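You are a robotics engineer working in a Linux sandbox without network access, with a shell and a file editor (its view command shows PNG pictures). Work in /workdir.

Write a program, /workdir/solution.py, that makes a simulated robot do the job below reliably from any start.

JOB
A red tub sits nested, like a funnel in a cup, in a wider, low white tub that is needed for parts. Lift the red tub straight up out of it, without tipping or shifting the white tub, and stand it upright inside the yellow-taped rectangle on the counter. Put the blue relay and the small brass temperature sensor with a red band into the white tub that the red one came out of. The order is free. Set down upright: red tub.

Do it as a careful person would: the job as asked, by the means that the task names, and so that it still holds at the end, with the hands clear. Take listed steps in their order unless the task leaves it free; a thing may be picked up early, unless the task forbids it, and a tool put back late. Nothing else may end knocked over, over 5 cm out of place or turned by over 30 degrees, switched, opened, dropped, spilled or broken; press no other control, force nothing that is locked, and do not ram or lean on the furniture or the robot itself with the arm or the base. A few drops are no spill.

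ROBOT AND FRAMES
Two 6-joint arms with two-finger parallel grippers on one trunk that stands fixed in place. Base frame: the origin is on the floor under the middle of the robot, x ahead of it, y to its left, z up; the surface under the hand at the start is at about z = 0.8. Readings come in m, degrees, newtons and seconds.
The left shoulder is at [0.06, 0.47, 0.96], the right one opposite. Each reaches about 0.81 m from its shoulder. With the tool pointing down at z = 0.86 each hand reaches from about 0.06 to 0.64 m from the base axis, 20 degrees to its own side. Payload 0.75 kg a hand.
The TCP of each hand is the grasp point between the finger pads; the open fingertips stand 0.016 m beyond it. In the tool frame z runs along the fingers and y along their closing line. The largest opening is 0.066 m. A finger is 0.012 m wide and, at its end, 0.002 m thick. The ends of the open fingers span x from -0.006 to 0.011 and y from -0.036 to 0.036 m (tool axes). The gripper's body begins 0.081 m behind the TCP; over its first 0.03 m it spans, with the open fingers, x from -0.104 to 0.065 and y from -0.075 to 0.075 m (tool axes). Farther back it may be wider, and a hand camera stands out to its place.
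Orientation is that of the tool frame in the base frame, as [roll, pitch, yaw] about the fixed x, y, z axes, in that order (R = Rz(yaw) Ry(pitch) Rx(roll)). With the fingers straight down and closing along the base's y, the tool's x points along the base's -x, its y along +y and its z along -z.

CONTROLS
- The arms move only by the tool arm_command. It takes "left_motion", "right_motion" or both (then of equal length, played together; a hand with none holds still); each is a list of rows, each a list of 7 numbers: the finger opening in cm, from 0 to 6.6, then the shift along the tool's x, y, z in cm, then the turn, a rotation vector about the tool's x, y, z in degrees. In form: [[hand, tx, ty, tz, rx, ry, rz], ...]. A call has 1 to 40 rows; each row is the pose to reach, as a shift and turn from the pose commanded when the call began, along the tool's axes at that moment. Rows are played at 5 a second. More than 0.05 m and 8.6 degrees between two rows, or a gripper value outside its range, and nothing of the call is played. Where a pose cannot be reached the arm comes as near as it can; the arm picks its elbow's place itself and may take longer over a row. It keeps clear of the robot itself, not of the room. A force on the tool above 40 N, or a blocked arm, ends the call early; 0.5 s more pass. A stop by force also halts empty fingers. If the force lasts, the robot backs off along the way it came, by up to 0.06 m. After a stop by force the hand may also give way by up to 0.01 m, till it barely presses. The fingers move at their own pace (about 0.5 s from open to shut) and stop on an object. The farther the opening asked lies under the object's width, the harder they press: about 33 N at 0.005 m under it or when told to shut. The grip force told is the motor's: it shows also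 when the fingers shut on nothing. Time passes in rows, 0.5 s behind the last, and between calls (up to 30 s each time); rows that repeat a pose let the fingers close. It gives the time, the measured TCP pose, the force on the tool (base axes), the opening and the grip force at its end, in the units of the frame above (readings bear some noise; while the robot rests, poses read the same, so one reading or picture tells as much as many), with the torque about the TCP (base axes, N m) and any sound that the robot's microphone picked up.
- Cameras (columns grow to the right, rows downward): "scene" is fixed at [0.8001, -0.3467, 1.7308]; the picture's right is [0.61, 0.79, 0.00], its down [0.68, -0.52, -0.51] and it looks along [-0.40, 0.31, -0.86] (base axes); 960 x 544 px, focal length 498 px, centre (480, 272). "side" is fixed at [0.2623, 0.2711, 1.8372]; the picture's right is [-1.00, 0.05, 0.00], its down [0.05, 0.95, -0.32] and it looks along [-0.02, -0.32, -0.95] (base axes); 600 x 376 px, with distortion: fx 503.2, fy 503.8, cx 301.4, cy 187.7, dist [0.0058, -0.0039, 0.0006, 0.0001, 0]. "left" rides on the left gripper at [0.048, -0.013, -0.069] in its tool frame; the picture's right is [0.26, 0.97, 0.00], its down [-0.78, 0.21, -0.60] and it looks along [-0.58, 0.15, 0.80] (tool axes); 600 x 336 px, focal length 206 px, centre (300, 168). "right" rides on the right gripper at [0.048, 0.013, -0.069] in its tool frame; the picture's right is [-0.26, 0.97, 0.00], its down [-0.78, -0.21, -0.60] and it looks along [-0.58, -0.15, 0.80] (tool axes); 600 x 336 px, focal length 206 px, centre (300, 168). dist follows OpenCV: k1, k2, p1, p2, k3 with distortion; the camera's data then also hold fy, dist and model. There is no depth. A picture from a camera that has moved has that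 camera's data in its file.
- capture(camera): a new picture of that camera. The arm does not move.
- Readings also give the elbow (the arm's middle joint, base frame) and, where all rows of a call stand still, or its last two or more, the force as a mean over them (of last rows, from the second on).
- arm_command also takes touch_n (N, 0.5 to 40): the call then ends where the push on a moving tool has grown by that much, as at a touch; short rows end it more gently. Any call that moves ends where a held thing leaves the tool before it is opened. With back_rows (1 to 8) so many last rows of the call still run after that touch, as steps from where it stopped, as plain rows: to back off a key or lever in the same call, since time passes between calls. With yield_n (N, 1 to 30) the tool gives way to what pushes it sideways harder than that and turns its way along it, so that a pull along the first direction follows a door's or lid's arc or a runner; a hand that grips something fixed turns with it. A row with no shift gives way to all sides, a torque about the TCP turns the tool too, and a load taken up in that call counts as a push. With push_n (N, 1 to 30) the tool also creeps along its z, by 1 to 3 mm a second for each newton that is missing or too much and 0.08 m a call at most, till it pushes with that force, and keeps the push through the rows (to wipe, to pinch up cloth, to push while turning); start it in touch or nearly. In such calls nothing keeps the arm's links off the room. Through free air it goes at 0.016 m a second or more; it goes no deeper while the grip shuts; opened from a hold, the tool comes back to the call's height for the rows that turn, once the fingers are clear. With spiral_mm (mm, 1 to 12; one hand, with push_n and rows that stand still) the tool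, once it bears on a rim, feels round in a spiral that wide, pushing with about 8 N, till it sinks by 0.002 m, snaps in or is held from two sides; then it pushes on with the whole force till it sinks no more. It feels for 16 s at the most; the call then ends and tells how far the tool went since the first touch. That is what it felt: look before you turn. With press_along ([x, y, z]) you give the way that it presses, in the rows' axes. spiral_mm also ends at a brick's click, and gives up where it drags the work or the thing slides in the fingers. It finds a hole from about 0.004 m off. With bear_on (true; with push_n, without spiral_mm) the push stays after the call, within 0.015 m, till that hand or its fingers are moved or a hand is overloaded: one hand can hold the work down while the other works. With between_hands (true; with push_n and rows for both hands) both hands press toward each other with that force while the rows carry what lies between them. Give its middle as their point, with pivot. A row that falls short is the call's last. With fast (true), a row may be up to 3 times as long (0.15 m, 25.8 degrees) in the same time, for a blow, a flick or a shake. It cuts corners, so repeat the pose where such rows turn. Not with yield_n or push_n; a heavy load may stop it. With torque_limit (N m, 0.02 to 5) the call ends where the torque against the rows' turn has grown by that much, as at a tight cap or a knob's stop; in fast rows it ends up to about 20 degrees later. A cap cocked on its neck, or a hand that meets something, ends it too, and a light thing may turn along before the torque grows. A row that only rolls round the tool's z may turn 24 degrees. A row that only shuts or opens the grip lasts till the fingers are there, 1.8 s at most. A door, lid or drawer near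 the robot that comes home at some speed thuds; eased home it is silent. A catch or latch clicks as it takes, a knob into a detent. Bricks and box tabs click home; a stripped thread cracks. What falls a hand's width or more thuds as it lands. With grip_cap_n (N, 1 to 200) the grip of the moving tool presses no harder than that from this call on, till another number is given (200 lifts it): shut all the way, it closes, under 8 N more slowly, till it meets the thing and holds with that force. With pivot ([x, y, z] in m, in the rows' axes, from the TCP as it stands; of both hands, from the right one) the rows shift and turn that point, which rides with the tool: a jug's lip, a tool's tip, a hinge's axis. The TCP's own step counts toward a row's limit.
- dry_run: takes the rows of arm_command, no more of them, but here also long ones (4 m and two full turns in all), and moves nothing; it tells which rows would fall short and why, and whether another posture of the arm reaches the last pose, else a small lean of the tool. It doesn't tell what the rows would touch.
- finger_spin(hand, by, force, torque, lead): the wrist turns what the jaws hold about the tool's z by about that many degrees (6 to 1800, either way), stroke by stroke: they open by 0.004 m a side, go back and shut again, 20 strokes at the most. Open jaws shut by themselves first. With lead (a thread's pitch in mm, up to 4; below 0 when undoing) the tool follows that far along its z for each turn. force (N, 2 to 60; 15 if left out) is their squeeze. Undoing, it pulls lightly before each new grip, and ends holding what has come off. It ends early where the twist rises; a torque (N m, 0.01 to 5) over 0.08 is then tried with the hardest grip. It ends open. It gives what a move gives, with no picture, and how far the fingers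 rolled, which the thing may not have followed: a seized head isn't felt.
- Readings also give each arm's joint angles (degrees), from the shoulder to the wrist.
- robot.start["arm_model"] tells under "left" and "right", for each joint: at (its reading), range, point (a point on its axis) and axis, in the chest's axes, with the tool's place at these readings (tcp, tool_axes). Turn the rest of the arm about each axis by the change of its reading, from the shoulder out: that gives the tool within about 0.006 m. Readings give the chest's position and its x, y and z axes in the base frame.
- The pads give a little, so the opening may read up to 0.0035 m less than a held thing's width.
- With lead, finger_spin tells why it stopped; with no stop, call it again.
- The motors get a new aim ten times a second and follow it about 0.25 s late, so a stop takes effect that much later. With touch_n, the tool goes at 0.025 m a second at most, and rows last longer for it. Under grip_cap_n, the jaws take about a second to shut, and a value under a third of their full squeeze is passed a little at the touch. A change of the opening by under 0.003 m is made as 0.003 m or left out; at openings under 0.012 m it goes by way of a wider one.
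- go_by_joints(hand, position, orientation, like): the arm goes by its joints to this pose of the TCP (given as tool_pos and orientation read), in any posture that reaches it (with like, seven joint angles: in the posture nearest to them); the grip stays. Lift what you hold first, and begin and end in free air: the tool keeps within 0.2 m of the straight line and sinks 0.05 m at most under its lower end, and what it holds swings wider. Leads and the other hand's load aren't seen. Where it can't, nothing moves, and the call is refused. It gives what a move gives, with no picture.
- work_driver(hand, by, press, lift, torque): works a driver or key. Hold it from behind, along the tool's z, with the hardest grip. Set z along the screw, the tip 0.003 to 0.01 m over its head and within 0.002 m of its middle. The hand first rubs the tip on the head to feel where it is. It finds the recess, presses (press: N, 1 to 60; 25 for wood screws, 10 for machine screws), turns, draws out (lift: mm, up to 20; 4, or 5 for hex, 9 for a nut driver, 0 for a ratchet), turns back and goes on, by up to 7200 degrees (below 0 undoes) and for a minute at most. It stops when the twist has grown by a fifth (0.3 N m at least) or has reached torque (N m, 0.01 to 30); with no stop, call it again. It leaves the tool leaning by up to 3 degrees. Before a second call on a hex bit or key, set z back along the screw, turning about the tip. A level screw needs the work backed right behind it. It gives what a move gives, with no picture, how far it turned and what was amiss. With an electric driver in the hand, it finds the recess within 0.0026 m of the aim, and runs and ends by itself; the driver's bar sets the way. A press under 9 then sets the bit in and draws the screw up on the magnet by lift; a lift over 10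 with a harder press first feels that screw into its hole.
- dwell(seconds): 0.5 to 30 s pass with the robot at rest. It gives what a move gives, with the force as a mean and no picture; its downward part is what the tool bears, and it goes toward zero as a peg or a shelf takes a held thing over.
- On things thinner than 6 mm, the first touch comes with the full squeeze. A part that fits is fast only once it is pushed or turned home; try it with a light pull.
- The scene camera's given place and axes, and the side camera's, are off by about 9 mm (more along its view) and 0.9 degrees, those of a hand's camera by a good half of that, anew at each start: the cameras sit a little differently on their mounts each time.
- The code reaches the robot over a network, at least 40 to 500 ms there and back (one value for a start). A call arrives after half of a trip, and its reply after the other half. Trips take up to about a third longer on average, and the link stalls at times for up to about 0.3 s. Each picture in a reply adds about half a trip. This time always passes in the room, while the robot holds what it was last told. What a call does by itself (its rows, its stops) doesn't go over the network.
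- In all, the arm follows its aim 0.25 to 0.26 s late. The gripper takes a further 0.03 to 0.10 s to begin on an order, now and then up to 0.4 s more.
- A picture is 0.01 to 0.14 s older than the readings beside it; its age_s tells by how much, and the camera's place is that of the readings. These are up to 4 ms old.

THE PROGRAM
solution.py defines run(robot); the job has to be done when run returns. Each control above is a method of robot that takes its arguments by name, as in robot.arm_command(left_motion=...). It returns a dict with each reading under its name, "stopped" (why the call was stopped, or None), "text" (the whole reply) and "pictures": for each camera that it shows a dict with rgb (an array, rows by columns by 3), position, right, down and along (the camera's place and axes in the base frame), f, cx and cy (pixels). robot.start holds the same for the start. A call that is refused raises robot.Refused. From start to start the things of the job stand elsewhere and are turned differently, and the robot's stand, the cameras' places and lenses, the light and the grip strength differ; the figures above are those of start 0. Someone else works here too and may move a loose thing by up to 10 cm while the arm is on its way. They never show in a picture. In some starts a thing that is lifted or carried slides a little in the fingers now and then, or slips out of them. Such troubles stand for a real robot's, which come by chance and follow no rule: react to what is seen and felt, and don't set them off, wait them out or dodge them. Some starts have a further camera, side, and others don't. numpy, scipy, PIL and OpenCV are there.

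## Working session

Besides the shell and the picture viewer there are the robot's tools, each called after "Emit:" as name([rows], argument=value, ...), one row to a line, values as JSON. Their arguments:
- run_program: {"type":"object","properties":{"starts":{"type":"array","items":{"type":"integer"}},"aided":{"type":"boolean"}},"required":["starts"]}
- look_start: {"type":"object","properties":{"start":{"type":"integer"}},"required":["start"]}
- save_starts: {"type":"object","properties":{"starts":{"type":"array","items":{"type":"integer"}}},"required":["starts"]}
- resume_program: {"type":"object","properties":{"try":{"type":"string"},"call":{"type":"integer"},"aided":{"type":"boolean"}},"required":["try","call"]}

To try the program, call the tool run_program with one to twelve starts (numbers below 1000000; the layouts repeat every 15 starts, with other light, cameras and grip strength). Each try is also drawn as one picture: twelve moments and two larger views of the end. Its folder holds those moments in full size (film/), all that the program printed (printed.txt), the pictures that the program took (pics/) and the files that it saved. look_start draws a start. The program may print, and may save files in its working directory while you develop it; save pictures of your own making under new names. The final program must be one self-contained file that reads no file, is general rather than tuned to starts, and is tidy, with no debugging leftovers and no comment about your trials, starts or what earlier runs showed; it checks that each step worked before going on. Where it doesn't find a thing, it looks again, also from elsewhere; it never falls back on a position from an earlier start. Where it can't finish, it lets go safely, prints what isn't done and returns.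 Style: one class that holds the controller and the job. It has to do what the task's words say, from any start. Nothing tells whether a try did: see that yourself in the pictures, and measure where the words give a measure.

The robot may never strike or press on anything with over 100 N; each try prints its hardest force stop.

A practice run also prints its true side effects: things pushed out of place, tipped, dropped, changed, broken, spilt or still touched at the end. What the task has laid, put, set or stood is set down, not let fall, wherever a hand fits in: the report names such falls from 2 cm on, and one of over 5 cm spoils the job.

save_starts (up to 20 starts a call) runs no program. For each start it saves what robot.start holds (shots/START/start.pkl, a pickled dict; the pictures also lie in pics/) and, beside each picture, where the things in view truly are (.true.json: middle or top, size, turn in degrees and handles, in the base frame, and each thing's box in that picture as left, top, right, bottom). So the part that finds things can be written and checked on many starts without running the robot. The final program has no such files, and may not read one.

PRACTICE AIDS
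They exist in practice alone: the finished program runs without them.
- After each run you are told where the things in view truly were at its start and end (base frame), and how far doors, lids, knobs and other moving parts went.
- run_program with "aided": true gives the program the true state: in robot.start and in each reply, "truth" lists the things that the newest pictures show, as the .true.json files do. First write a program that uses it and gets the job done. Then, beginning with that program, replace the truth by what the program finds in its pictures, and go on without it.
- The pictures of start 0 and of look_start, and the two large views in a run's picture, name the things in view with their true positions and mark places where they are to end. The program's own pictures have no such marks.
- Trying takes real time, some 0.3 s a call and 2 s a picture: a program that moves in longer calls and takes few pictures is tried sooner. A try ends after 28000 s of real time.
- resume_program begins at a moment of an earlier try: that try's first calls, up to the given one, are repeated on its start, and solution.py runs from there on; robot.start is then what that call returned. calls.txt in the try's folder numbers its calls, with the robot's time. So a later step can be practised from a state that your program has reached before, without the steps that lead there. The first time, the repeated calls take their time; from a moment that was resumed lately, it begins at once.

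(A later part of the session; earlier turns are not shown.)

Emit:
run_program(starts=[21,22,23,24,25,29,30,31], aided=true)

```text
start 21: the program ran to its end; ended at 327 s after 153 calls; force stops 0; side effects: none; picture: runs/017_start21/film.png
truly, at the start (base frame, m): tub of nuts middle [0.4, -0.15, 0.846], turned -90.0 degrees; packing area top [0.545, -0.31, 0.8], turned -90.0 degrees; relay middle [0.223, -0.103, 0.813], turned 6.0 degrees; plastic tub middle [0.4, -0.15, 0.833], turned -90.0 degrees; temperature sensor middle [0.356, -0.004, 0.809], turned 32.0 degrees; goods-in pad middle [0.545, -0.52, 0.804], turned 180.0 degrees; control module M 52 middle [0.535, 0.0, 0.813], turned -84.0 degrees; cable lug middle [0.522, 0.179, 0.815], turned 172.0 degrees; cable lug middle [0.518, 0.189, 0.807], turned 96.0 degrees; cable lug middle [0.51, 0.204, 0.811], turned -95.0 degrees; cable lug middle [0.529, 0.186, 0.807], turned 95.0 degrees; cable lug middle [0.512, 0.21, 0.808], turned -27.0 degrees; cable lug middle [0.539, 0.179, 0.811], turned 127.0 degrees; cable lug middle [0.516, 0.202, 0.804], turned -139.0 degrees; cable lug middle [0.525, 0.233, 0.812], turned 69.0 degrees; mailer tab middle [0.672, -0.52, 0.85], turned to 0.0 degrees (shut 0.0, open 150.0)
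truly, at the end (base frame, m): tub of nuts middle [0.544, -0.311, 0.843], turned -110.0 degrees; packing area top [0.545, -0.31, 0.8], turned -90.0 degrees; relay middle [0.388, -0.138, 0.817], turned -138.0 degrees; plastic tub middle [0.399, -0.149, 0.834], turned -90.0 degrees; temperature sensor middle [0.411, -0.159, 0.813], turned -39.0 degrees; right catch middle [0.225, 0.564, 0.83], turned to 110.0 degrees (shut 0.0, open 110.0); organiser lid middle [0.452, 0.637, 0.884], turned to 147.0 degrees (shut 0.0, open 140.0); open organiser middle [0.31, 0.638, 0.821], turned -90.0 degrees; right catch middle [0.548, 0.342, 0.844], turned to 0.0 degrees (shut 0.0, open 110.0); left catch middle [0.226, 0.714, 0.83], turned to 110.0 degrees (shut 0.0, open 110.0); goods-in pad middle [0.545, -0.52, 0.804], turned 180.0 degrees; organiser lid middle [0.612, 0.427, 0.845], turned to -0.0 degrees (shut 0.0, open 140.0); spare organiser middle [0.613, 0.427, 0.821], turned -82.0 degrees; cable lug middle [0.525, 0.233, 0.812], turned 69.0 degrees; cable lug middle [0.512, 0.21, 0.808], turned -27.0 degrees; cable lug middle [0.51, 0.204, 0.811], turned -95.0 degrees
truly, parts that move: mailer tab turns from 0 (shut) to 150 (open) degrees: 0 at the start, 0 to 0 on the way, 0 at the end; organiser lid turns from 0 (shut) to 140 (open) degrees: 147 at the start, 147 to 147 on the way, 147 at the end; right catch turns from 0 (shut) to 110 (open) degrees: 0 at the start, 0 to 110 on the way, 110 at the end; organiser lid turns from 0 (shut) to 140 (open) degrees: -0 at the start, -0 to -0 on the way, -0 at the end; right catch turns from 0 (shut) to 110 (open) degrees: 110 at the start, 110 to 110 on the way, 110 at the end; right catch turns from 0 (shut) to 110 (open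) degrees: 0 at the start, 0 to 0 on the way, 0 at the end; left catch turns from 0 (shut) to 110 (open) degrees: 110 at the start, 0 to 110 on the way, 110 at the end; mailer tuck flap turns from -17 (shut) to 90 (open) degrees: 0.5 at the start, 0.5 to 0.5 on the way, 0.5 at the end
Setback: the temperature sensor slipped out of the right hand.
Done.

start 22: the program ran to its end; ended at 467 s after 218 calls; force stops 0; side effects: none; picture: runs/017_start22/film.png
truly, at the start (base frame, m): tub of nuts middle [0.4, -0.1, 0.846], turned -90.0 degrees; packing area top [0.545, -0.26, 0.8], turned -90.0 degrees; relay middle [0.388, 0.052, 0.813], turned -129.0 degrees; plastic tub middle [0.4, -0.1, 0.833], turned -90.0 degrees; temperature sensor middle [0.398, 0.123, 0.809], turned 62.0 degrees; relay middle [0.595, -0.093, 0.813], turned -70.0 degrees; control module M 52 middle [0.535, 0.05, 0.813], turned -84.0 degrees; cable lug middle [0.522, 0.229, 0.815], turned 172.0 degrees; weighing tub middle [0.69, -0.2, 0.843], turned -90.0 degrees; cable lug middle [0.518, 0.239, 0.807], turned 96.0 degrees; cable lug middle [0.51, 0.254, 0.811], turned -95.0 degrees; cable lug middle [0.512, 0.26, 0.808], turned -27.0 degrees; cable lug middle [0.529, 0.236, 0.807], turned 95.0 degrees; goods-in pad middle [0.545, -0.47, 0.804], turned 180.0 degrees; cable lug middle [0.539, 0.229, 0.811], turned 127.0 degrees; cable lug middle [0.516, 0.252, 0.804], turned -139.0 degrees
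truly, at the end (base frame, m): tub of nuts middle [0.546, -0.26, 0.843], turned -113.0 degrees; packing area top [0.545, -0.26, 0.8], turned -90.0 degrees; relay middle [0.39, -0.097, 0.817], turned 136.0 degrees; plastic tub middle [0.401, -0.1, 0.834], turned -90.0 degrees; temperature sensor middle [0.425, -0.109, 0.813], turned -30.0 degrees; open organiser middle [0.31, 0.688, 0.821], turned -90.0 degrees; right catch middle [0.548, 0.392, 0.844], turned to 0.0 degrees (shut 0.0, open 110.0); goods-in pad middle [0.545, -0.47, 0.804], turned 180.0 degrees; organiser lid middle [0.612, 0.477, 0.845], turned to -0.0 degrees (shut 0.0, open 140.0); cable lug middle [0.525, 0.283, 0.812], turned 69.0 degrees; cable lug middle [0.512, 0.26, 0.808], turned -27.0 degrees; cable lug middle [0.51, 0.254, 0.811], turned -95.0 degrees; spare organiser middle [0.613, 0.477, 0.821], turned -82.0 degrees; cable lug middle [0.536, 0.267, 0.807], turned -44.0 degrees; cable lug middle [0.516, 0.252, 0.804], turned -139.0 degrees; cable lug middle [0.518, 0.239, 0.807], turned 96.0 degrees
truly, parts that move: right catch turns from 0 (shut) to 110 (open) degrees: 110 at the start, 110 to 110 on the way, 110 at the end; organiser lid turns from 0 (shut) to 140 (open) degrees: 147 at the start, 147 to 147 on the way, 147 at the end; right catch turns from 0 (shut) to 110 (open) degrees: 0 at the start, 0 to 0 on the way, 0 at the end; organiser lid turns from 0 (shut) to 140 (open) degrees: -0 at the start, -0 to -0 on the way, -0 at the end; mailer tab turns from 0 (shut) to 150 (open) degrees: 0 at the start, 0 to 0 on the way, 0 at the end; mailer tuck flap turns from -17 (shut) to 90 (open) degrees: 0.5 at the start, 0.5 to 0.5 on the way, 0.5 at the end; mailer lid turns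 from 0 (shut) to 125 (open) degrees: -0 at the start, -0 to -0 on the way, -0 at the end; test button slides from 0 (shut) to 3 (open) mm: -0 at the start, -0 to -0 on the way, -0 at the end
Done.

start 23: the program ran to its end; ended at 461 s after 187 calls; force stops 0; side effects: none; picture: runs/017_start23/film.png
truly, at the start (base frame, m): tub of nuts middle [0.45, -0.1, 0.846], turned -90.0 degrees; packing area top [0.595, -0.26, 0.8], turned -90.0 degrees; relay middle [0.301, 0.008, 0.813], turned -69.0 degrees; plastic tub middle [0.45, -0.1, 0.833], turned -90.0 degrees; temperature sensor middle [0.481, 0.116, 0.809], turned -164.0 degrees; control module M 52 middle [0.585, 0.05, 0.813], turned -84.0 degrees; cable lug middle [0.572, 0.229, 0.815], turned 172.0 degrees; cable lug middle [0.568, 0.239, 0.807], turned 96.0 degrees; cable lug middle [0.56, 0.254, 0.811], turned -95.0 degrees; cable lug middle [0.561, 0.26, 0.808], turned -27.0 degrees; cable lug middle [0.579, 0.236, 0.807], turned 95.0 degrees; cable lug middle [0.566, 0.252, 0.804], turned -139.0 degrees; cable lug middle [0.589, 0.229, 0.811], turned 127.0 degrees; cable lug middle [0.575, 0.283, 0.812], turned 69.0 degrees; cable lug middle [0.596, 0.233, 0.804], turned -63.0 degrees; cable lug middle [0.586, 0.267, 0.807], turned -44.0 degrees
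truly, at the end (base frame, m): tub of nuts middle [0.595, -0.262, 0.843], turned -112.0 degrees; packing area top [0.595, -0.26, 0.8], turned -90.0 degrees; relay middle [0.446, -0.091, 0.817], turned -47.0 degrees; plastic tub middle [0.451, -0.099, 0.834], turned -90.0 degrees; temperature sensor middle [0.463, -0.113, 0.813], turned 138.0 degrees; open organiser middle [0.36, 0.688, 0.821], turned -90.0 degrees; goods-in pad middle [0.595, -0.47, 0.804], turned 180.0 degrees; cable lug middle [0.575, 0.283, 0.812], turned 69.0 degrees; cable lug middle [0.561, 0.26, 0.808], turned -27.0 degrees; cable lug middle [0.56, 0.254, 0.811], turned -95.0 degrees; cable lug middle [0.586, 0.267, 0.807], turned -44.0 degrees; cable lug middle [0.566, 0.252, 0.804], turned -139.0 degrees; cable lug middle [0.568, 0.239, 0.807], turned 96.0 degrees; cable lug middle [0.572, 0.229, 0.815], turned 172.0 degrees; cable lug middle [0.615, 0.273, 0.806], turned -7.0 degrees; cable lug middle [0.601, 0.261, 0.815], turned 156.0 degrees
truly, parts that move: right catch turns from 0 (shut) to 110 (open) degrees: 110 at the start, 0 to 110 on the way, 0 at the end; organiser lid turns from 0 (shut) to 140 (open) degrees: 147 at the start, 147 to 147 on the way, 147 at the end; organiser lid turns from 0 (shut) to 140 (open) degrees: -0 at the start, -0 to -0 on the way, -0 at the end; mailer tab turns from 0 (shut) to 150 (open) degrees: 0 at the start, 0 to 0 on the way, 0 at the end; mailer tuck flap turns from -17 (shut) to 90 (open) degrees: 0.5 at the start, 0.5 to 0.5 on the way, 0.5 at the end; mailer left dust flap turns from -11 (shut) to 85 (open) degrees: 0.6 at the start, 0.6 to 0.6 on the way, 0.6 at the end; mailer lid turns from 0 (shut) to 125 (open) degrees: -0 at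 the start, -0 to -0 on the way, -0 at the end; organiser lid turns from 0 (shut) to 140 (open) degrees: 147 at the start, -0 to 147 on the way, -0 at the end
Done.

start 24: the program ran to its end; ended at 543 s after 208 calls; force stops 1, the hardest at 40 N; side effects: none; picture: runs/017_start24/film.png
truly, at the start (base frame, m): tub of nuts middle [0.45, -0.1, 0.846], turned -90.0 degrees; packing area top [0.595, -0.26, 0.8], turned -90.0 degrees; relay middle [0.342, 0.099, 0.813], turned 7.0 degrees; plastic tub middle [0.45, -0.1, 0.833], turned -90.0 degrees; temperature sensor middle [0.501, 0.032, 0.809], turned -175.0 degrees; relay middle [0.645, -0.093, 0.813], turned -70.0 degrees; control module M 52 middle [0.585, 0.05, 0.813], turned -84.0 degrees; goods-in pad middle [0.595, -0.47, 0.804], turned 180.0 degrees; cable lug middle [0.572, 0.229, 0.815], turned 172.0 degrees; cable lug middle [0.568, 0.239, 0.807], turned 96.0 degrees; cable lug middle [0.56, 0.254, 0.811], turned -95.0 degrees; cable lug middle [0.561, 0.26, 0.808], turned -27.0 degrees; cable lug middle [0.579, 0.236, 0.807], turned 95.0 degrees; weighing tub middle [0.74, -0.2, 0.843], turned -90.0 degrees; cable lug middle [0.566, 0.252, 0.804], turned -139.0 degrees; cable lug middle [0.589, 0.229, 0.811], turned 127.0 degrees
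truly, at the end (base frame, m): tub of nuts middle [0.597, -0.258, 0.843], turned -111.0 degrees; packing area top [0.595, -0.26, 0.8], turned -90.0 degrees; relay middle [0.442, -0.083, 0.817], turned 97.0 degrees; plastic tub middle [0.45, -0.098, 0.834], turned -91.0 degrees; temperature sensor middle [0.462, -0.107, 0.813], turned 88.0 degrees; right catch middle [0.274, 0.614, 0.83], turned to 110.0 degrees (shut 0.0, open 110.0); organiser lid middle [0.502, 0.687, 0.884], turned to 147.0 degrees (shut 0.0, open 140.0); open organiser middle [0.36, 0.688, 0.821], turned -90.0 degrees; left catch middle [0.577, 0.541, 0.844], turned to 0.0 degrees (shut 0.0, open 110.0); right catch middle [0.598, 0.392, 0.844], turned to 0.0 degrees (shut 0.0, open 110.0); left catch middle [0.275, 0.764, 0.83], turned to 110.0 degrees (shut 0.0, open 110.0); goods-in pad middle [0.595, -0.47, 0.804], turned 180.0 degrees; organiser lid middle [0.662, 0.477, 0.845], turned to -0.0 degrees (shut 0.0, open 140.0); cable lug middle [0.575, 0.283, 0.812], turned 69.0 degrees; cable lug middle [0.561, 0.26, 0.808], turned -27.0 degrees; cable lug middle [0.56, 0.254, 0.811], turned -95.0 degrees
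truly, parts that move: right catch turns from 0 (shut) to 110 (open) degrees: 110 at the start, 110 to 110 on the way, 110 at the end; organiser lid turns from 0 (shut) to 140 (open) degrees: 147 at the start, 147 to 147 on the way, 147 at the end; left catch turns from 0 (shut) to 110 (open) degrees: 0 at the start, 0 to 0 on the way, 0 at the end; right catch turns from 0 (shut) to 110 (open) degrees: 0 at the start, 0 to 0 on the way, 0 at the end; left catch turns from 0 (shut) to 110 (open) degrees: 110 at the start, 110 to 110 on the way, 110 at the end; organiser lid turns from 0 (shut) to 140 (open) degrees: -0 at the start, -0 to -0 on the way, -0 at the end; mailer tab turns from 0 (shut) to 150 (open) degrees: 0 at the start, 0 to 0 on the way, 0 at the end; mailer tuck flap turns from -17 (shut) to 90 (open) degrees: 0.5 at the start, 0.5 to 0.5 on the way, 0.5 at the end
Setback: the fingers did not get round the temperature sensor.
Done.

start 25: the program ran to its end; ended at 311 s after 146 calls; force stops 0; side effects: none; picture: runs/017_start25/film.png
truly, at the start (base frame, m): tub of nuts middle [0.4, -0.1, 0.846], turned -90.0 degrees; packing area top [0.545, -0.26, 0.8], turned -90.0 degrees; relay middle [0.245, 0.023, 0.813], turned -85.0 degrees; plastic tub middle [0.4, -0.1, 0.833], turned -90.0 degrees; temperature sensor middle [0.28, 0.119, 0.809], turned 142.0 degrees; control module M 52 middle [0.535, 0.05, 0.813], turned -84.0 degrees; cable lug middle [0.522, 0.229, 0.815], turned 172.0 degrees; cable lug middle [0.518, 0.239, 0.807], turned 96.0 degrees; cable lug middle [0.51, 0.254, 0.811], turned -95.0 degrees; cable lug middle [0.512, 0.26, 0.808], turned -27.0 degrees; cable lug middle [0.529, 0.236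, 0.807], turned 95.0 degrees; cable lug middle [0.539, 0.229, 0.811], turned 127.0 degrees; cable lug middle [0.516, 0.252, 0.804], turned -139.0 degrees; cable lug middle [0.525, 0.283, 0.812], turned 69.0 degrees; cable lug middle [0.546, 0.233, 0.804], turned -63.0 degrees; cable lug middle [0.536, 0.267, 0.807], turned -44.0 degrees
truly, at the end (base frame, m): tub of nuts middle [0.547, -0.26, 0.843], turned -113.0 degrees; packing area top [0.545, -0.26, 0.8], turned -90.0 degrees; relay middle [0.388, -0.092, 0.817], turned -42.0 degrees; plastic tub middle [0.4, -0.1, 0.834], turned -89.0 degrees; temperature sensor middle [0.408, -0.115, 0.813], turned 139.0 degrees; left catch middle [0.527, 0.541, 0.844], turned to 0.0 degrees (shut 0.0, open 110.0); organiser lid middle [0.452, 0.687, 0.884], turned to 147.0 degrees (shut 0.0, open 140.0); right catch middle [0.548, 0.392, 0.844], turned to 0.0 degrees (shut 0.0, open 110.0); open organiser middle [0.31, 0.688, 0.821], turned -90.0 degrees; goods-in pad middle [0.545, -0.47, 0.804], turned 180.0 degrees; organiser lid middle [0.612, 0.477, 0.845], turned to -0.0 degrees (shut 0.0, open 140.0); cable lug middle [0.525, 0.283, 0.812], turned 69.0 degrees; cable lug middle [0.512, 0.26, 0.808], turned -27.0 degrees; cable lug middle [0.51, 0.254, 0.811], turned -95.0 degrees; spare organiser middle [0.613, 0.477, 0.821], turned -82.0 degrees; cable lug middle [0.536, 0.267, 0.807], turned -44.0 degrees
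truly, parts that move: left catch turns from 0 (shut) to 110 (open) degrees: 0 at the start, 0 to 0 on the way, 0 at the end; organiser lid turns from 0 (shut) to 140 (open) degrees: 147 at the start, 147 to 147 on the way, 147 at the end; right catch turns from 0 (shut) to 110 (open) degrees: 0 at the start, 0 to 0 on the way, 0 at the end; organiser lid turns from 0 (shut) to 140 (open) degrees: -0 at the start, -0 to -0 on the way, -0 at the end; mailer tab turns from 0 (shut) to 150 (open) degrees: 0 at the start, 0 to 0 on the way, 0 at the end; mailer tuck flap turns from -17 (shut) to 90 (open) degrees: 0.5 at the start, 0.5 to 0.5 on the way, 0.5 at the end; organiser lid turns from 0 (shut) to 140 (open) degrees: 147 at the start, 147 to 147 on the way, 147 at the end; mailer lid turns from 0 (shut) to 125 (open) degrees: -0 at the start, -0 to -0 on the way, -0 at the end
Done.

start 29: the program ran to its end; ended at 500 s after 204 calls; force stops 0; side effects: none; picture: runs/017_start29/film.png
truly, at the start (base frame, m): tub of nuts middle [0.5, -0.15, 0.846], turned -90.0 degrees; packing area top [0.645, -0.31, 0.8], turned -90.0 degrees; relay middle [0.42, -0.094, 0.813], turned -87.0 degrees; plastic tub middle [0.5, -0.15, 0.833], turned -90.0 degrees; temperature sensor middle [0.539, 0.026, 0.809], turned -51.0 degrees; relay middle [0.695, -0.143, 0.813], turned -70.0 degrees; control module M 52 middle [0.635, 0.0, 0.813], turned -84.0 degrees; cable lug middle [0.611, 0.21, 0.808], turned -27.0 degrees; cable lug middle [0.61, 0.204, 0.811], turned -95.0 degrees; cable lug middle [0.618, 0.189, 0.807], turned 96.0 degrees; cable lug middle [0.622, 0.179, 0.815], turned 172.0 degrees; cable lug middle [0.629, 0.186, 0.807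], turned 95.0 degrees; cable lug middle [0.625, 0.233, 0.812], turned 69.0 degrees; goods-in pad middle [0.645, -0.52, 0.804], turned 180.0 degrees; cable lug middle [0.639, 0.179, 0.811], turned 127.0 degrees
truly, at the end (base frame, m): tub of nuts middle [0.621, -0.339, 0.843], turned -108.0 degrees; packing area top [0.645, -0.31, 0.8], turned -90.0 degrees; relay middle [0.497, -0.136, 0.817], turned -54.0 degrees; plastic tub middle [0.5, -0.15, 0.834], turned -90.0 degrees; temperature sensor middle [0.51, -0.164, 0.813], turned 160.0 degrees; right catch middle [0.324, 0.564, 0.83], turned to 110.0 degrees (shut 0.0, open 110.0); open organiser middle [0.41, 0.638, 0.821], turned -90.0 degrees; organiser lid middle [0.552, 0.637, 0.884], turned to 147.0 degrees (shut 0.0, open 140.0); left catch middle [0.627, 0.491, 0.844], turned to 0.0 degrees (shut 0.0, open 110.0); right catch middle [0.648, 0.342, 0.844], turned to 0.0 degrees (shut 0.0, open 110.0); goods-in pad middle [0.645, -0.52, 0.804], turned 180.0 degrees; organiser lid middle [0.712, 0.427, 0.845], turned to -0.0 degrees (shut 0.0, open 140.0)
truly, parts that move: right catch turns from 0 (shut) to 110 (open) degrees: 110 at the start, 110 to 110 on the way, 110 at the end; organiser lid turns from 0 (shut) to 140 (open) degrees: 147 at the start, 147 to 147 on the way, 147 at the end; left catch turns from 0 (shut) to 110 (open) degrees: 0 at the start, 0 to 0 on the way, 0 at the end; right catch turns from 0 (shut) to 110 (open) degrees: 0 at the start, 0 to 0 on the way, 0 at the end; mailer tuck flap turns from -17 (shut) to 90 (open) degrees: 0.5 at the start, 0.5 to 0.5 on the way, 0.5 at the end; mailer tab turns from 0 (shut) to 150 (open) degrees: 0 at the start, 0 to 0 on the way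, 0 at the end; mailer left dust flap turns from -11 (shut) to 85 (open) degrees: 0.6 at the start, 0.6 to 0.6 on the way, 0.6 at the end; test button slides from 0 (shut) to 3 (open) mm: -0 at the start, -0 to -0 on the way, -0 at the end
Setback: the fingers did not get round the temperature sensor.
Setback: the fingers did not get round the temperature sensor.
Setback: the temperature sensor is out of sight.
Done.

start 30: the program ran to its end; ended at 425 s after 186 calls; force stops 0; side effects: none; picture: runs/017_start30/film.png
truly, at the start (base frame, m): tub of nuts middle [0.4, -0.1, 0.846], turned -90.0 degrees; packing area top [0.545, -0.26, 0.8], turned -90.0 degrees; relay middle [0.225, 0.055, 0.813], turned 82.0 degrees; plastic tub middle [0.4, -0.1, 0.833], turned -90.0 degrees; temperature sensor middle [0.428, 0.167, 0.809], turned 3.0 degrees; control module M 52 middle [0.535, 0.05, 0.813], turned -84.0 degrees; cable lug middle [0.522, 0.229, 0.815], turned 172.0 degrees; cable lug middle [0.518, 0.239, 0.807], turned 96.0 degrees; cable lug middle [0.51, 0.254, 0.811], turned -95.0 degrees; cable lug middle [0.512, 0.26, 0.808], turned -27.0 degrees; cable lug middle [0.529, 0.236, 0.807], turned 95.0 degrees; cable lug middle [0.539, 0.229, 0.811], turned 127.0 degrees; cable lug middle [0.516, 0.252, 0.804], turned -139.0 degrees; cable lug middle [0.525, 0.283, 0.812], turned 69.0 degrees; cable lug middle [0.546, 0.233, 0.804], turned -63.0 degrees; cable lug middle [0.536, 0.267, 0.807], turned -44.0 degrees
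truly, at the end (base frame, m): tub of nuts middle [0.546, -0.259, 0.843], turned -112.0 degrees; packing area top [0.545, -0.26, 0.8], turned -90.0 degrees; relay middle [0.387, -0.099, 0.817], turned 137.0 degrees; plastic tub middle [0.398, -0.1, 0.834], turned -90.0 degrees; temperature sensor middle [0.423, -0.109, 0.813], turned -24.0 degrees; organiser lid middle [0.452, 0.687, 0.884], turned to 147.0 degrees (shut 0.0, open 140.0); left catch middle [0.527, 0.541, 0.844], turned to 0.0 degrees (shut 0.0, open 110.0); open organiser middle [0.31, 0.688, 0.821], turned -90.0 degrees; right catch middle [0.548, 0.392, 0.844], turned to 0.0 degrees (shut 0.0, open 110.0); goods-in pad middle [0.545, -0.47, 0.804], turned 180.0 degrees; organiser lid middle [0.612, 0.477, 0.845], turned to -0.0 degrees (shut 0.0, open 140.0); cable lug middle [0.525, 0.283, 0.812], turned 69.0 degrees; left catch middle [0.226, 0.764, 0.83], turned to 110.0 degrees (shut 0.0, open 110.0); cable lug middle [0.512, 0.26, 0.808], turned -27.0 degrees; cable lug middle [0.51, 0.254, 0.811], turned -95.0 degrees; spare organiser middle [0.613, 0.477, 0.821], turned -82.0 degrees
truly, parts that move: organiser lid turns from 0 (shut) to 140 (open) degrees: 147 at the start, 147 to 147 on the way, 147 at the end; left catch turns from 0 (shut) to 110 (open) degrees: 0 at the start, 0 to 0 on the way, 0 at the end; right catch turns from 0 (shut) to 110 (open) degrees: 0 at the start, 0 to 0 on the way, 0 at the end; organiser lid turns from 0 (shut) to 140 (open) degrees: -0 at the start, -0 to -0 on the way, -0 at the end; left catch turns from 0 (shut) to 110 (open) degrees: 110 at the start, 110 to 110 on the way, 110 at the end; left catch turns from 0 (shut) to 110 (open) degrees: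 0 at the start, 0 to 0 on the way, 0 at the end; mailer tab turns from 0 (shut) to 150 (open) degrees: 0 at the start, 0 to 0 on the way, 0 at the end; mailer tuck flap turns from -17 (shut) to 90 (open) degrees: 0.5 at the start, 0.5 to 0.5 on the way, 0.5 at the end
Done.

start 31: the program ran to its end; ended at 422 s after 199 calls; force stops 0; side effects: none; picture: runs/017_start31/film.png
truly, at the start (base frame, m): tub of nuts middle [0.5, -0.1, 0.846], turned -90.0 degrees; packing area top [0.645, -0.26, 0.8], turned -90.0 degrees; relay middle [0.386, -0.099, 0.813], turned 42.0 degrees; plastic tub middle [0.5, -0.1, 0.833], turned -90.0 degrees; temperature sensor middle [0.47, 0.101, 0.809], turned -138.0 degrees
truly, at the end (base frame, m): tub of nuts middle [0.622, -0.319, 0.843], turned -115.0 degrees; packing area top [0.645, -0.26, 0.8], turned -90.0 degrees; relay middle [0.508, -0.092, 0.817], turned -60.0 degrees; plastic tub middle [0.5, -0.101, 0.834], turned -90.0 degrees; temperature sensor middle [0.517, -0.119, 0.813], turned 141.0 degrees; goods-in pad middle [0.645, -0.47, 0.804], turned 180.0 degrees
truly, parts that move: right catch turns from 0 (shut) to 110 (open) degrees: 110 at the start, 0 to 110 on the way, 0 at the end; organiser lid turns from 0 (shut) to 140 (open) degrees: 147 at the start, 147 to 147 on the way, 147 at the end; left catch turns from 0 (shut) to 110 (open) degrees: 0 at the start, 0 to 0 on the way, 0 at the end; organiser lid turns from 0 (shut) to 140 (open) degrees: -0 at the start, -0 to -0 on the way, -0 at the end; organiser lid turns from 0 (shut) to 140 (open) degrees: 147 at the start, -0 to 147 on the way, 147 at the end; mailer tab turns from 0 (shut) to 150 (open) degrees: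 0 at the start, 0 to 0 on the way, 0 at the end; mailer tuck flap turns from -17 (shut) to 90 (open) degrees: 0.5 at the start, 0.5 to 0.5 on the way, 0.5 at the end; mailer left dust flap turns from -11 (shut) to 85 (open) degrees: 0.6 at the start, 0.6 to 0.6 on the way, 0.6 at the end
Setback: the temperature sensor is out of sight.
Done.
```

```bash
cd /workdir && python dev/an.py 017; for s in 24 29 31; do echo "== $s"; grep -n -B14 -A2 "FAIL" runs/017_start$s/dev.txt | cut -c1-230; done
```

```text
017_start21 white 2mm tilt 0 yaw 0 | red/r@31 slide 1 tilt 3 fall 0 z843 | sen/r@64 SLIP@66 from [356  -7 836] to [334 -76 809 -47 120] | sen/r@81 slide 1 tilt 16 fall 12 z813 | rel/r@117 slide 1 tilt 4 fall 17 z817
017_start22 white 1mm tilt 0 yaw 0 | red/r@33 slide 2 tilt 3 fall 0 z843 | sen/l@86 slide 1 tilt 1 fall 2 z809 | sen/r@113 slide 4 tilt 11 fall 12 z813 | rel/l@154 slide 0 tilt 0 fall 2 z813 | rel/r@183 slide 0 tilt 9 fall 4 z817
017_start23 white 2mm tilt 0 yaw 0 | red/r@33 slide 2 tilt 3 fall 0 z843 | sen/l@85 slide 1 tilt 40 fall 3 z809 | sen/r@113 slide 0 tilt 12 fall 12 z813 | rel/r@148 slide 11 tilt 8 fall 2 z817
017_start24 white 2mm tilt 0 yaw 1 | red/r@30 slide 2 tilt 3 fall 0 z843 | sen/l@99 slide 0 tilt 2 fall 0 z809 | sen/r@135 slide 0 tilt 11 fall 12 z813 | rel/r@170 slide 3 tilt 26 fall 10 z817
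017_start25 white 1mm tilt 0 yaw 1 | red/r@30 slide 2 tilt 3 fall 0 z843 | sen/r@63 slide 0 tilt 13 fall 10 z813 | JUMP:rel@96:61 | rel/r@109 slide 7 tilt 15 fall 4 z817
017_start29 white 1mm tilt 0 yaw 0 | red/r@30 slide 2 tilt 3 fall 0 z843 | sen/r@127 slide 6 tilt 37 fall 8 z813 | rel/r@167 slide 6 tilt 13 fall 7 z817
017_start30 white 2mm tilt 0 yaw 1 | red/r@33 slide 11 tilt 3 fall 0 z843 | sen/l@80 slide 1 tilt 6 fall 1 z809 | sen/r@114 slide 1 tilt 12 fall 14 z813 | rel/r@150 slide 1 tilt 9 fall 3 z817
017_start31 white 2mm tilt 0 yaw 0 | red/r@31 slide 2 tilt 4 fall 0 z843 | JUMP:sen@76:64 | sen/l@96 slide 0 tilt 4 fall 2 z809 | sen/r@129 slide 0 tilt 15 fall 16 z813 | rel/r@164 slide 1 tilt 8 fall 6 z817
== 24
63-[67 178s]   move left [ 0.3069 -0.0216  0.97  ] len 157 miss [-0.2 -0.9  2.2] [ 0.2 -0.4 -0.3] gap 0.0661 F [-13.5, 27.9, -8.9] True
64-[68 178s] CAL left [  4.9  -6.   -3.8  24.7  -9.1 -89.7  -9.5   1.7   1.   -4.6   2.3   1.9   5.1   5.9  10.5   3. ] [78, 67, 116, 115, 130, 80]
65-[69 183s]   move left [0.4877 0.0555 0.96  ] len 197 miss [-2.1 -2.   2.1] [ 0.   0.1 -0.1] gap 0.0661 F [-1.8, 0.3, 4.0] True
66-[70 183s] SIGHT left temperature sensor True [0.88] [0.5038 0.0412 0.8    3.2285] {'centre': [0.501, 0.032, 0.809], 'yaw': -175.0, 'tilt': 0, 'foot_top_z': [0.8, 0.818]}
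67-[70 183s] SIGHT left blue relay False [] None {'centre': [0.342, 0.099, 0.813], 'yaw': 7.0, 'tilt': 0, 'foot_top_z': [0.8, 0.826]}
68-[71 190s]   move left [0.4996 0.0515 0.96  ] len 14 miss [ 2.3 -1.4  3.2] [-0.5 -0.5  0. ] gap 0.037 F [-16.5, 12.8, -3.5] True
69-[72 193s]   move left [0.4996 0.0515 0.8542] len 109 miss [ 0.1 -1.5  3.8] [-0.4 -0.3 -0.2] gap 0.037 F [4.7, -4.5, 6.7] True
70-[73 193s] SIGHT left temperature sensor True [0.89] [0.5027 0.0377 0.8    3.2458] {'centre': [0.501, 0.032, 0.809], 'yaw': -175.0, 'tilt': 0, 'foot_top_z': [0.8, 0.818]}
71-[74 198s]   move left [0.4992 0.0458 0.8465] len 12 miss [ 0.4 -0.3  0.2] [-0.1  0.  -0.2] gap 0.037 F [-16.5, 13.5, 1.5] True
72-[74 198s] GRASP temperature sensor left [0.5018 0.0386 0.8206] [-85.  16.   4.] 0.037000000000000005 1.39
73-[75 200s]   move left [0.5018 0.0386 0.8206] len 27 miss [0.5 1.2 4.6] [0.1 0.1 0.3] gap 0.0375 F [-23.0, 22.6, 7.0] True
74-[76 202s]   move left [0.5018 0.0386 0.8206] len 5 miss [1.3 0.6 4.7] [-0.  -0.  -0.3] gap 0.0378 F [6.1, -2.3, 13.1] True
75-[77 204s]   move left [0.5018 0.0386 0.8206] len 5 miss [2.  0.3 4.4] [-0.1 -0.2 -0.2] gap 0.0381 F [10.4, -6.0, 17.7] True
76-[78 205s]   move left [0.5018 0.0386 0.8206] len 5 miss [1.9 0.4 4.6] [-0.3 -0.4 -0.1] gap 0.0381 F [12.4, -8.0, 16.7] True
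77:[78 205s] FAIL the fingers did not get round the temperature sensor
78-[79 210s]   move left [0.5037 0.0389 0.96  ] len 135 miss [ -1.3   1.6 -14. ] [1.  1.3 0.3] gap 0.037 F [-1.6, 1.8, -9.5] True
79-[80 212s]   move left [0.5024 0.0405 0.96  ] len 14 miss [ 0.5 -1.1 -8.8] [0.2 0.5 0.4] gap 0.037 F [27.3, -24.7, 3.6] True
== 29
64-[68 165s] CAL left [-32.8 -10.    2.6  55.5   3.  -61.2  -7.2   2.7  -1.7  -1.1   4.8  10.3   0.8   6.1  14.1   8.4] [60, 54, 118, 104, 118, 61]
65-[69 169s]   move left [0.5109 0.0368 0.96  ] len 217 miss [-2.1 -2.  -2.4] [0.2 0.6 0.1] gap 0.066 F [-7.0, 5.4, 1.6] True
66-[70 169s] SIGHT left temperature sensor True [0.94] [0.5272 0.0209 0.8    5.3729] {'centre': [0.539, 0.026, 0.809], 'yaw': -51.0, 'tilt': 0, 'foot_top_z': [0.8, 0.818]}
67-[70 169s] SIGHT left blue relay False [] None {'centre': [0.42, -0.094, 0.813], 'yaw': -87.0, 'tilt': 0, 'foot_top_z': [0.8, 0.826]}
68-[71 178s]   move left [0.5127 0.0319 0.96  ] len 5 miss [ 1.3 -2.7  2.9] [-0.7 -0.2 -0.1] gap 0.0371 F [-9.6, 9.4, -0.7] True
69-[72 181s]   move left [0.5127 0.0319 0.8569] len 106 miss [-0.5 -3.6  4.1] [-0.5 -0.2 -0.2] gap 0.0371 F [1.3, -2.0, 4.4] True
70-[73 181s] SIGHT left temperature sensor True [0.82] [0.5243 0.0229 0.8    5.3619] {'centre': [0.539, 0.026, 0.809], 'yaw': -51.0, 'tilt': 0, 'foot_top_z': [0.8, 0.818]}
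71-[74 185s]   move left [0.5125 0.0325 0.8494] len 12 miss [ 1.7 -0.3  2.4] [-0.2 -0.2 -0.1] gap 0.0371 F [-0.9, 1.2, 4.0] True
72-[75 186s]   move left [0.5125 0.0325 0.8494] len 3 miss [ 0.1 -0.8  0.6] [-0.1 -0.3 -0.1] gap 0.0371 F [6.3, -6.4, 6.3] True
73-[75 186s] GRASP temperature sensor left [0.521  0.0274 0.8243] [ 39.   8. -20.] 0.037000000000000005 2.96
74-[76 189s]   move left [0.521  0.0274 0.8243] len 27 miss [-0.2 -2.2  5.3] [-0.5 -0.3 -0.2] gap 0.0372 F [-23.0, 21.0, 3.4] True
75-[77 190s]   move left [0.521  0.0274 0.8243] len 6 miss [ 0.2 -2.4  5.2] [-0.2 -0.  -0.1] gap 0.0372 F [-6.2, 3.2, 6.1] True
76-[78 192s]   move left [0.521  0.0274 0.8243] len 6 miss [ 0.3 -2.4  5. ] [-0.5 -0.2  0.2] gap 0.0372 F [14.8, -15.5, 13.4] True
77-[79 194s]   move left [0.521  0.0274 0.8243] len 6 miss [ 0.1 -2.1  5. ] [-0.5 -0.3  0.1] gap 0.0367 F [16.4, -18.4, 12.0] True
78:[79 194s] FAIL the fingers did not get round the temperature sensor
79-[80 198s]   move left [0.5211 0.0253 0.96  ] len 131 miss [  3.1   2.6 -10.7] [0.7 0.6 0.1] gap 0.0371 F [-4.9, 4.9, -9.4] True
80-[81 200s]   move left [0.5241 0.0279 0.96  ] len 11 miss [-0.9  0.6 -9.8] [ 0.8  0.8 -0.2] gap 0.0371 F [25.8, -24.8, 3.5] True
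--
88-[87 224s] SIGHT left temperature sensor True [0.94] [0.5268 0.0207 0.8    5.3743] {'centre': [0.539, 0.026, 0.809], 'yaw': -51.0, 'tilt': 0, 'foot_top_z': [0.8, 0.818]}
89-[87 224s] SIGHT left blue relay False [] None {'centre': [0.42, -0.094, 0.813], 'yaw': -87.0, 'tilt': 0, 'foot_top_z': [0.8, 0.826]}
90-[88 233s]   move left [0.5089 0.0287 0.96  ] len 12 miss [ 1.1 -1.3 -3.4] [-0.4 -0.   0.4] gap 0.0371 F [10.9, -8.7, 6.0] True
91-[89 236s]   move left [0.5089 0.0287 0.8563] len 100 miss [-1.3 -0.9  2.3] [-0.1 -0.2  0.1] gap 0.0371 F [6.0, -5.9, 6.3] True
92-[90 236s] SIGHT left temperature sensor True [0.93] [0.5234 0.016  0.8    5.3687] {'centre': [0.539, 0.026, 0.809], 'yaw': -51.0, 'tilt': 0, 'foot_top_z': [0.8, 0.818]}
93-[91 240s]   move left [0.5056 0.0208 0.8484] len 12 miss [-1.3 -0.1 -3. ] [ 0.2  0.6 -0.1] gap 0.0371 F [-17.6, 19.0, -0.3] True
94-[92 242s]   move left [0.5056 0.0208 0.8484] len 3 miss [-0.3 -1.1 -2.6] [ 0.1  0.  -0.2] gap 0.0371 F [20.7, -20.6, -2.6] True
95-[93 243s]   move left [0.5056 0.0208 0.8484] len 3 miss [-0.3 -1.1 -2.6] [ 0.1  0.  -0.2] gap 0.0371 F [19.9, -22.8, -2.1] True
96-[94 245s]   move left [0.5056 0.0208 0.8484] len 3 miss [-0.7 -0.5 -2.6] [0.2 0.2 0.1] gap 0.0371 F [9.0, -9.1, -5.9] True
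97-[94 245s] GRASP temperature sensor left [0.5156 0.0169 0.8236] [-140.  -12.   20.] 0.037000000000000005 3.3
98-[95 247s]   move left [0.5156 0.0169 0.8236] len 25 miss [-1.7 -1.9  5.1] [-0.1 -0.4 -0.2] gap 0.0376 F [-25.7, 25.1, 6.6] True
99-[96 248s]   move left [0.5156 0.0169 0.8236] len 6 miss [-1.3 -2.3  5.1] [-0.1 -0.4 -0.2] gap 0.0374 F [-23.7, 20.9, 7.8] True
100-[97 250s]   move left [0.5156 0.0169 0.8236] len 6 miss [-1.1 -2.5  4.9] [-0.2 -0.3 -0.3] gap 0.0367 F [-13.5, 8.7, 10.9] True
101-[98 252s]   move left [0.5156 0.0169 0.8236] len 6 miss [-0.9 -2.6  4.9] [-0.4 -0.3 -0.3] gap 0.0372 F [3.0, -8.7, 15.6] True
102:[98 252s] FAIL the fingers did not get round the temperature sensor
103-[99 256s]   move left [0.5147 0.0143 0.96  ] len 132 miss [-1.4  0.4 -2.2] [ 0.5  0.1 -0.2] gap 0.0371 F [-2.4, 3.8, -9.7] True
104-[101 267s]   move left [0.3202 0.4701 1.06  ] len 505 miss [-5.3  4.8  0.1] [-1.1 -0.9  0.9] gap 0.0371 F [14.1, 0.2, 5.0] True
105-[102 272s]   move right [ 0.4709 -0.1627  0.96  ] len 358 miss [-0.   0.1  0.4] [-0.1 -0.3 -0.4] gap 0.0656 F [-18.2, -13.8, -6.3] True
106-[103 272s] SIGHT right white tub True [] [ 0.4872 -0.1503  0.8     0.    ] {'centre': [0.5, -0.15, 0.834], 'yaw': -90.0, 'tilt': 0, 'foot_top_z': [0.8, 0.867]}
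107-[103 272s] SIGHT right temperature sensor False [] None {'centre': [0.539, 0.026, 0.809], 'yaw': -51.0, 'tilt': 0, 'foot_top_z': [0.8, 0.818]}
108-[103 272s] SIGHT right blue relay True [0.97] [ 0.4033 -0.0925  0.8     4.729 ] {'centre': [0.42, -0.094, 0.813], 'yaw': -87.0, 'tilt': 0, 'foot_top_z': [0.8, 0.826]}
109-[104 278s]   move right [0.5096 0.0015 0.96  ] len 169 miss [ 1.5 -2.6 -2.8] [-0.9  0.  -0.2] gap 0.0656 F [-20.0, -19.5, -3.6] True
110-[105 278s] SIGHT right temperature sensor True [0.89] [0.523  0.026  0.8    5.3786] {'centre': [0.539, 0.026, 0.809], 'yaw': -51.0, 'tilt': 0, 'foot_top_z': [0.8, 0.818]}
111-[105 278s] SIGHT right blue relay False [] None {'centre': [0.42, -0.094, 0.813], 'yaw': -87.0, 'tilt': 0, 'foot_top_z': [0.8, 0.826]}
112-[106 283s]   move right [0.5005 0.0165 0.96  ] len 21 miss [-0.3  0.7 -3.7] [-0.3  0.3  0.2] gap 0.0366 F [10.5, 11.6, -0.1] True
113-[107 286s]   move right [0.5005 0.0165 0.8507] len 106 miss [-0.8  1.7  3.1] [ 0.2 -0.4  0.3] gap 0.0366 F [0.9, 1.4, 4.1] True
114-[108 286s] SIGHT right temperature sensor False [] None {'centre': [0.539, 0.026, 0.809], 'yaw': -51.0, 'tilt': 0, 'foot_top_z': [0.8, 0.818]}
115:[108 286s] FAIL the temperature sensor is out of sight
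116-[109 290s]   move right [0.4997 0.0182 0.96  ] len 106 miss [-0.3 -1.3 -8.4] [-1.2  0.5  0.1] gap 0.0366 F [-0.8, -2.4, -8.4] True
117-[110 292s]   move right [0.4994 0.0169 0.96  ] len 8 miss [-0.3 -1.5  1.5] [-0.1 -0.1 -0.1] gap 0.0366 F [-1.5, -2.0, -7.9] True
== 31
61-[60 124s]   move right [ 0.3201 -0.4699  1.06  ] len 397 miss [-2.9 -2.7  8.4] [ 0.2 -1.8 -0.2] gap 0.066 F [12.1, 2.1, 7.7] True
62-[61 129s]   move left [0.483  0.3162 1.13  ] len 237 miss [ 0.2  2.  -4.2] [-0.4  0.7  0. ] gap 0.0299 F [-2.5, 2.4, 4.1] True
63-[63 131s] FINGERS left 0.066 0.066
64-[65 138s]   move left [0.4028 0.0399 1.08  ] len 293 miss [-0.3  0.9  0.5] [ 0.1 -0.3  0.3] gap 0.066 F [-15.9, 20.4, -12.9] True
65-[67 141s]   move left [0.3559 0.0064 1.    ] len 103 miss [-1.7 -0.3 -0.9] [ 0.3 -0.2 -0.2] gap 0.066 F [2.0, -3.4, 5.3] True
66-[69 146s]   move left [0.4458 0.0781 1.02  ] len 122 miss [-0.3 -3.3 -4.3] [-0.2  0.3  0.2] gap 0.066 F [25.1, -26.6, 8.9] True
67-[71 151s]   move left [ 0.3228 -0.0131  0.97  ] len 161 miss [ 0.1 -0.9 -5.1] [ 0.4 -0.  -0.2] gap 0.066 F [-3.5, 9.1, -0.3] True
68-[72 151s] CAL left [  1.8  -8.5 -13.9 -18.5  38.6  26.5  12.3 -11.1  -3.6  -4.2   1.8   2.8  -2.4  19.   16.8   5.9] [78, 72, 121, 101, 121, 68]
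69-[73 155s]   move left [0.464  0.1018 0.96  ] len 182 miss [-0.8 -1.5 -1.7] [-0.1  0.3 -0.2] gap 0.066 F [11.7, -11.1, -2.1] True
70-[74 155s] SIGHT left temperature sensor True [0.92] [0.4783 0.0885 0.8    3.8482] {'centre': [0.47, 0.101, 0.809], 'yaw': -138.0, 'tilt': 0, 'foot_top_z': [0.8, 0.818]}
71-[74 155s] SIGHT left blue relay False [0.51] None {'centre': [0.386, -0.099, 0.813], 'yaw': 42.0, 'tilt': 0, 'foot_top_z': [0.8, 0.826]}
72-[75 159s]   move left [0.4798 0.0868 0.96  ] len 21 miss [-0.4 -0.9  0.7] [-0.2  0.1  0.1] gap 0.0369 F [-23.8, 21.5, -7.9] True
73-[76 162s]   move left [0.4798 0.0868 0.854 ] len 107 miss [-0.7 -0.2  0.5] [ 0.1  0.4 -0.2] gap 0.0369 F [-4.5, 4.0, 3.8] True
74-[77 162s] SIGHT left temperature sensor False [] None {'centre': [0.432, 0.05, 0.809], 'yaw': -138.0, 'tilt': 0, 'foot_top_z': [0.8, 0.818]}
75:[77 162s] FAIL the temperature sensor is out of sight
76-[78 166s]   move left [0.4791 0.0866 0.96  ] len 106 miss [ 0.7  0.  -1.2] [0.3 0.2 0.1] gap 0.0369 F [-3.6, 2.4, -9.2] True
77-[79 172s]   move left [0.3201 0.4701 1.06  ] len 428 miss [-2.7  1.4  2. ] [-0.8 -1.1 -0. ] gap 0.0369 F [13.2, 0.4, 7.0] True
```

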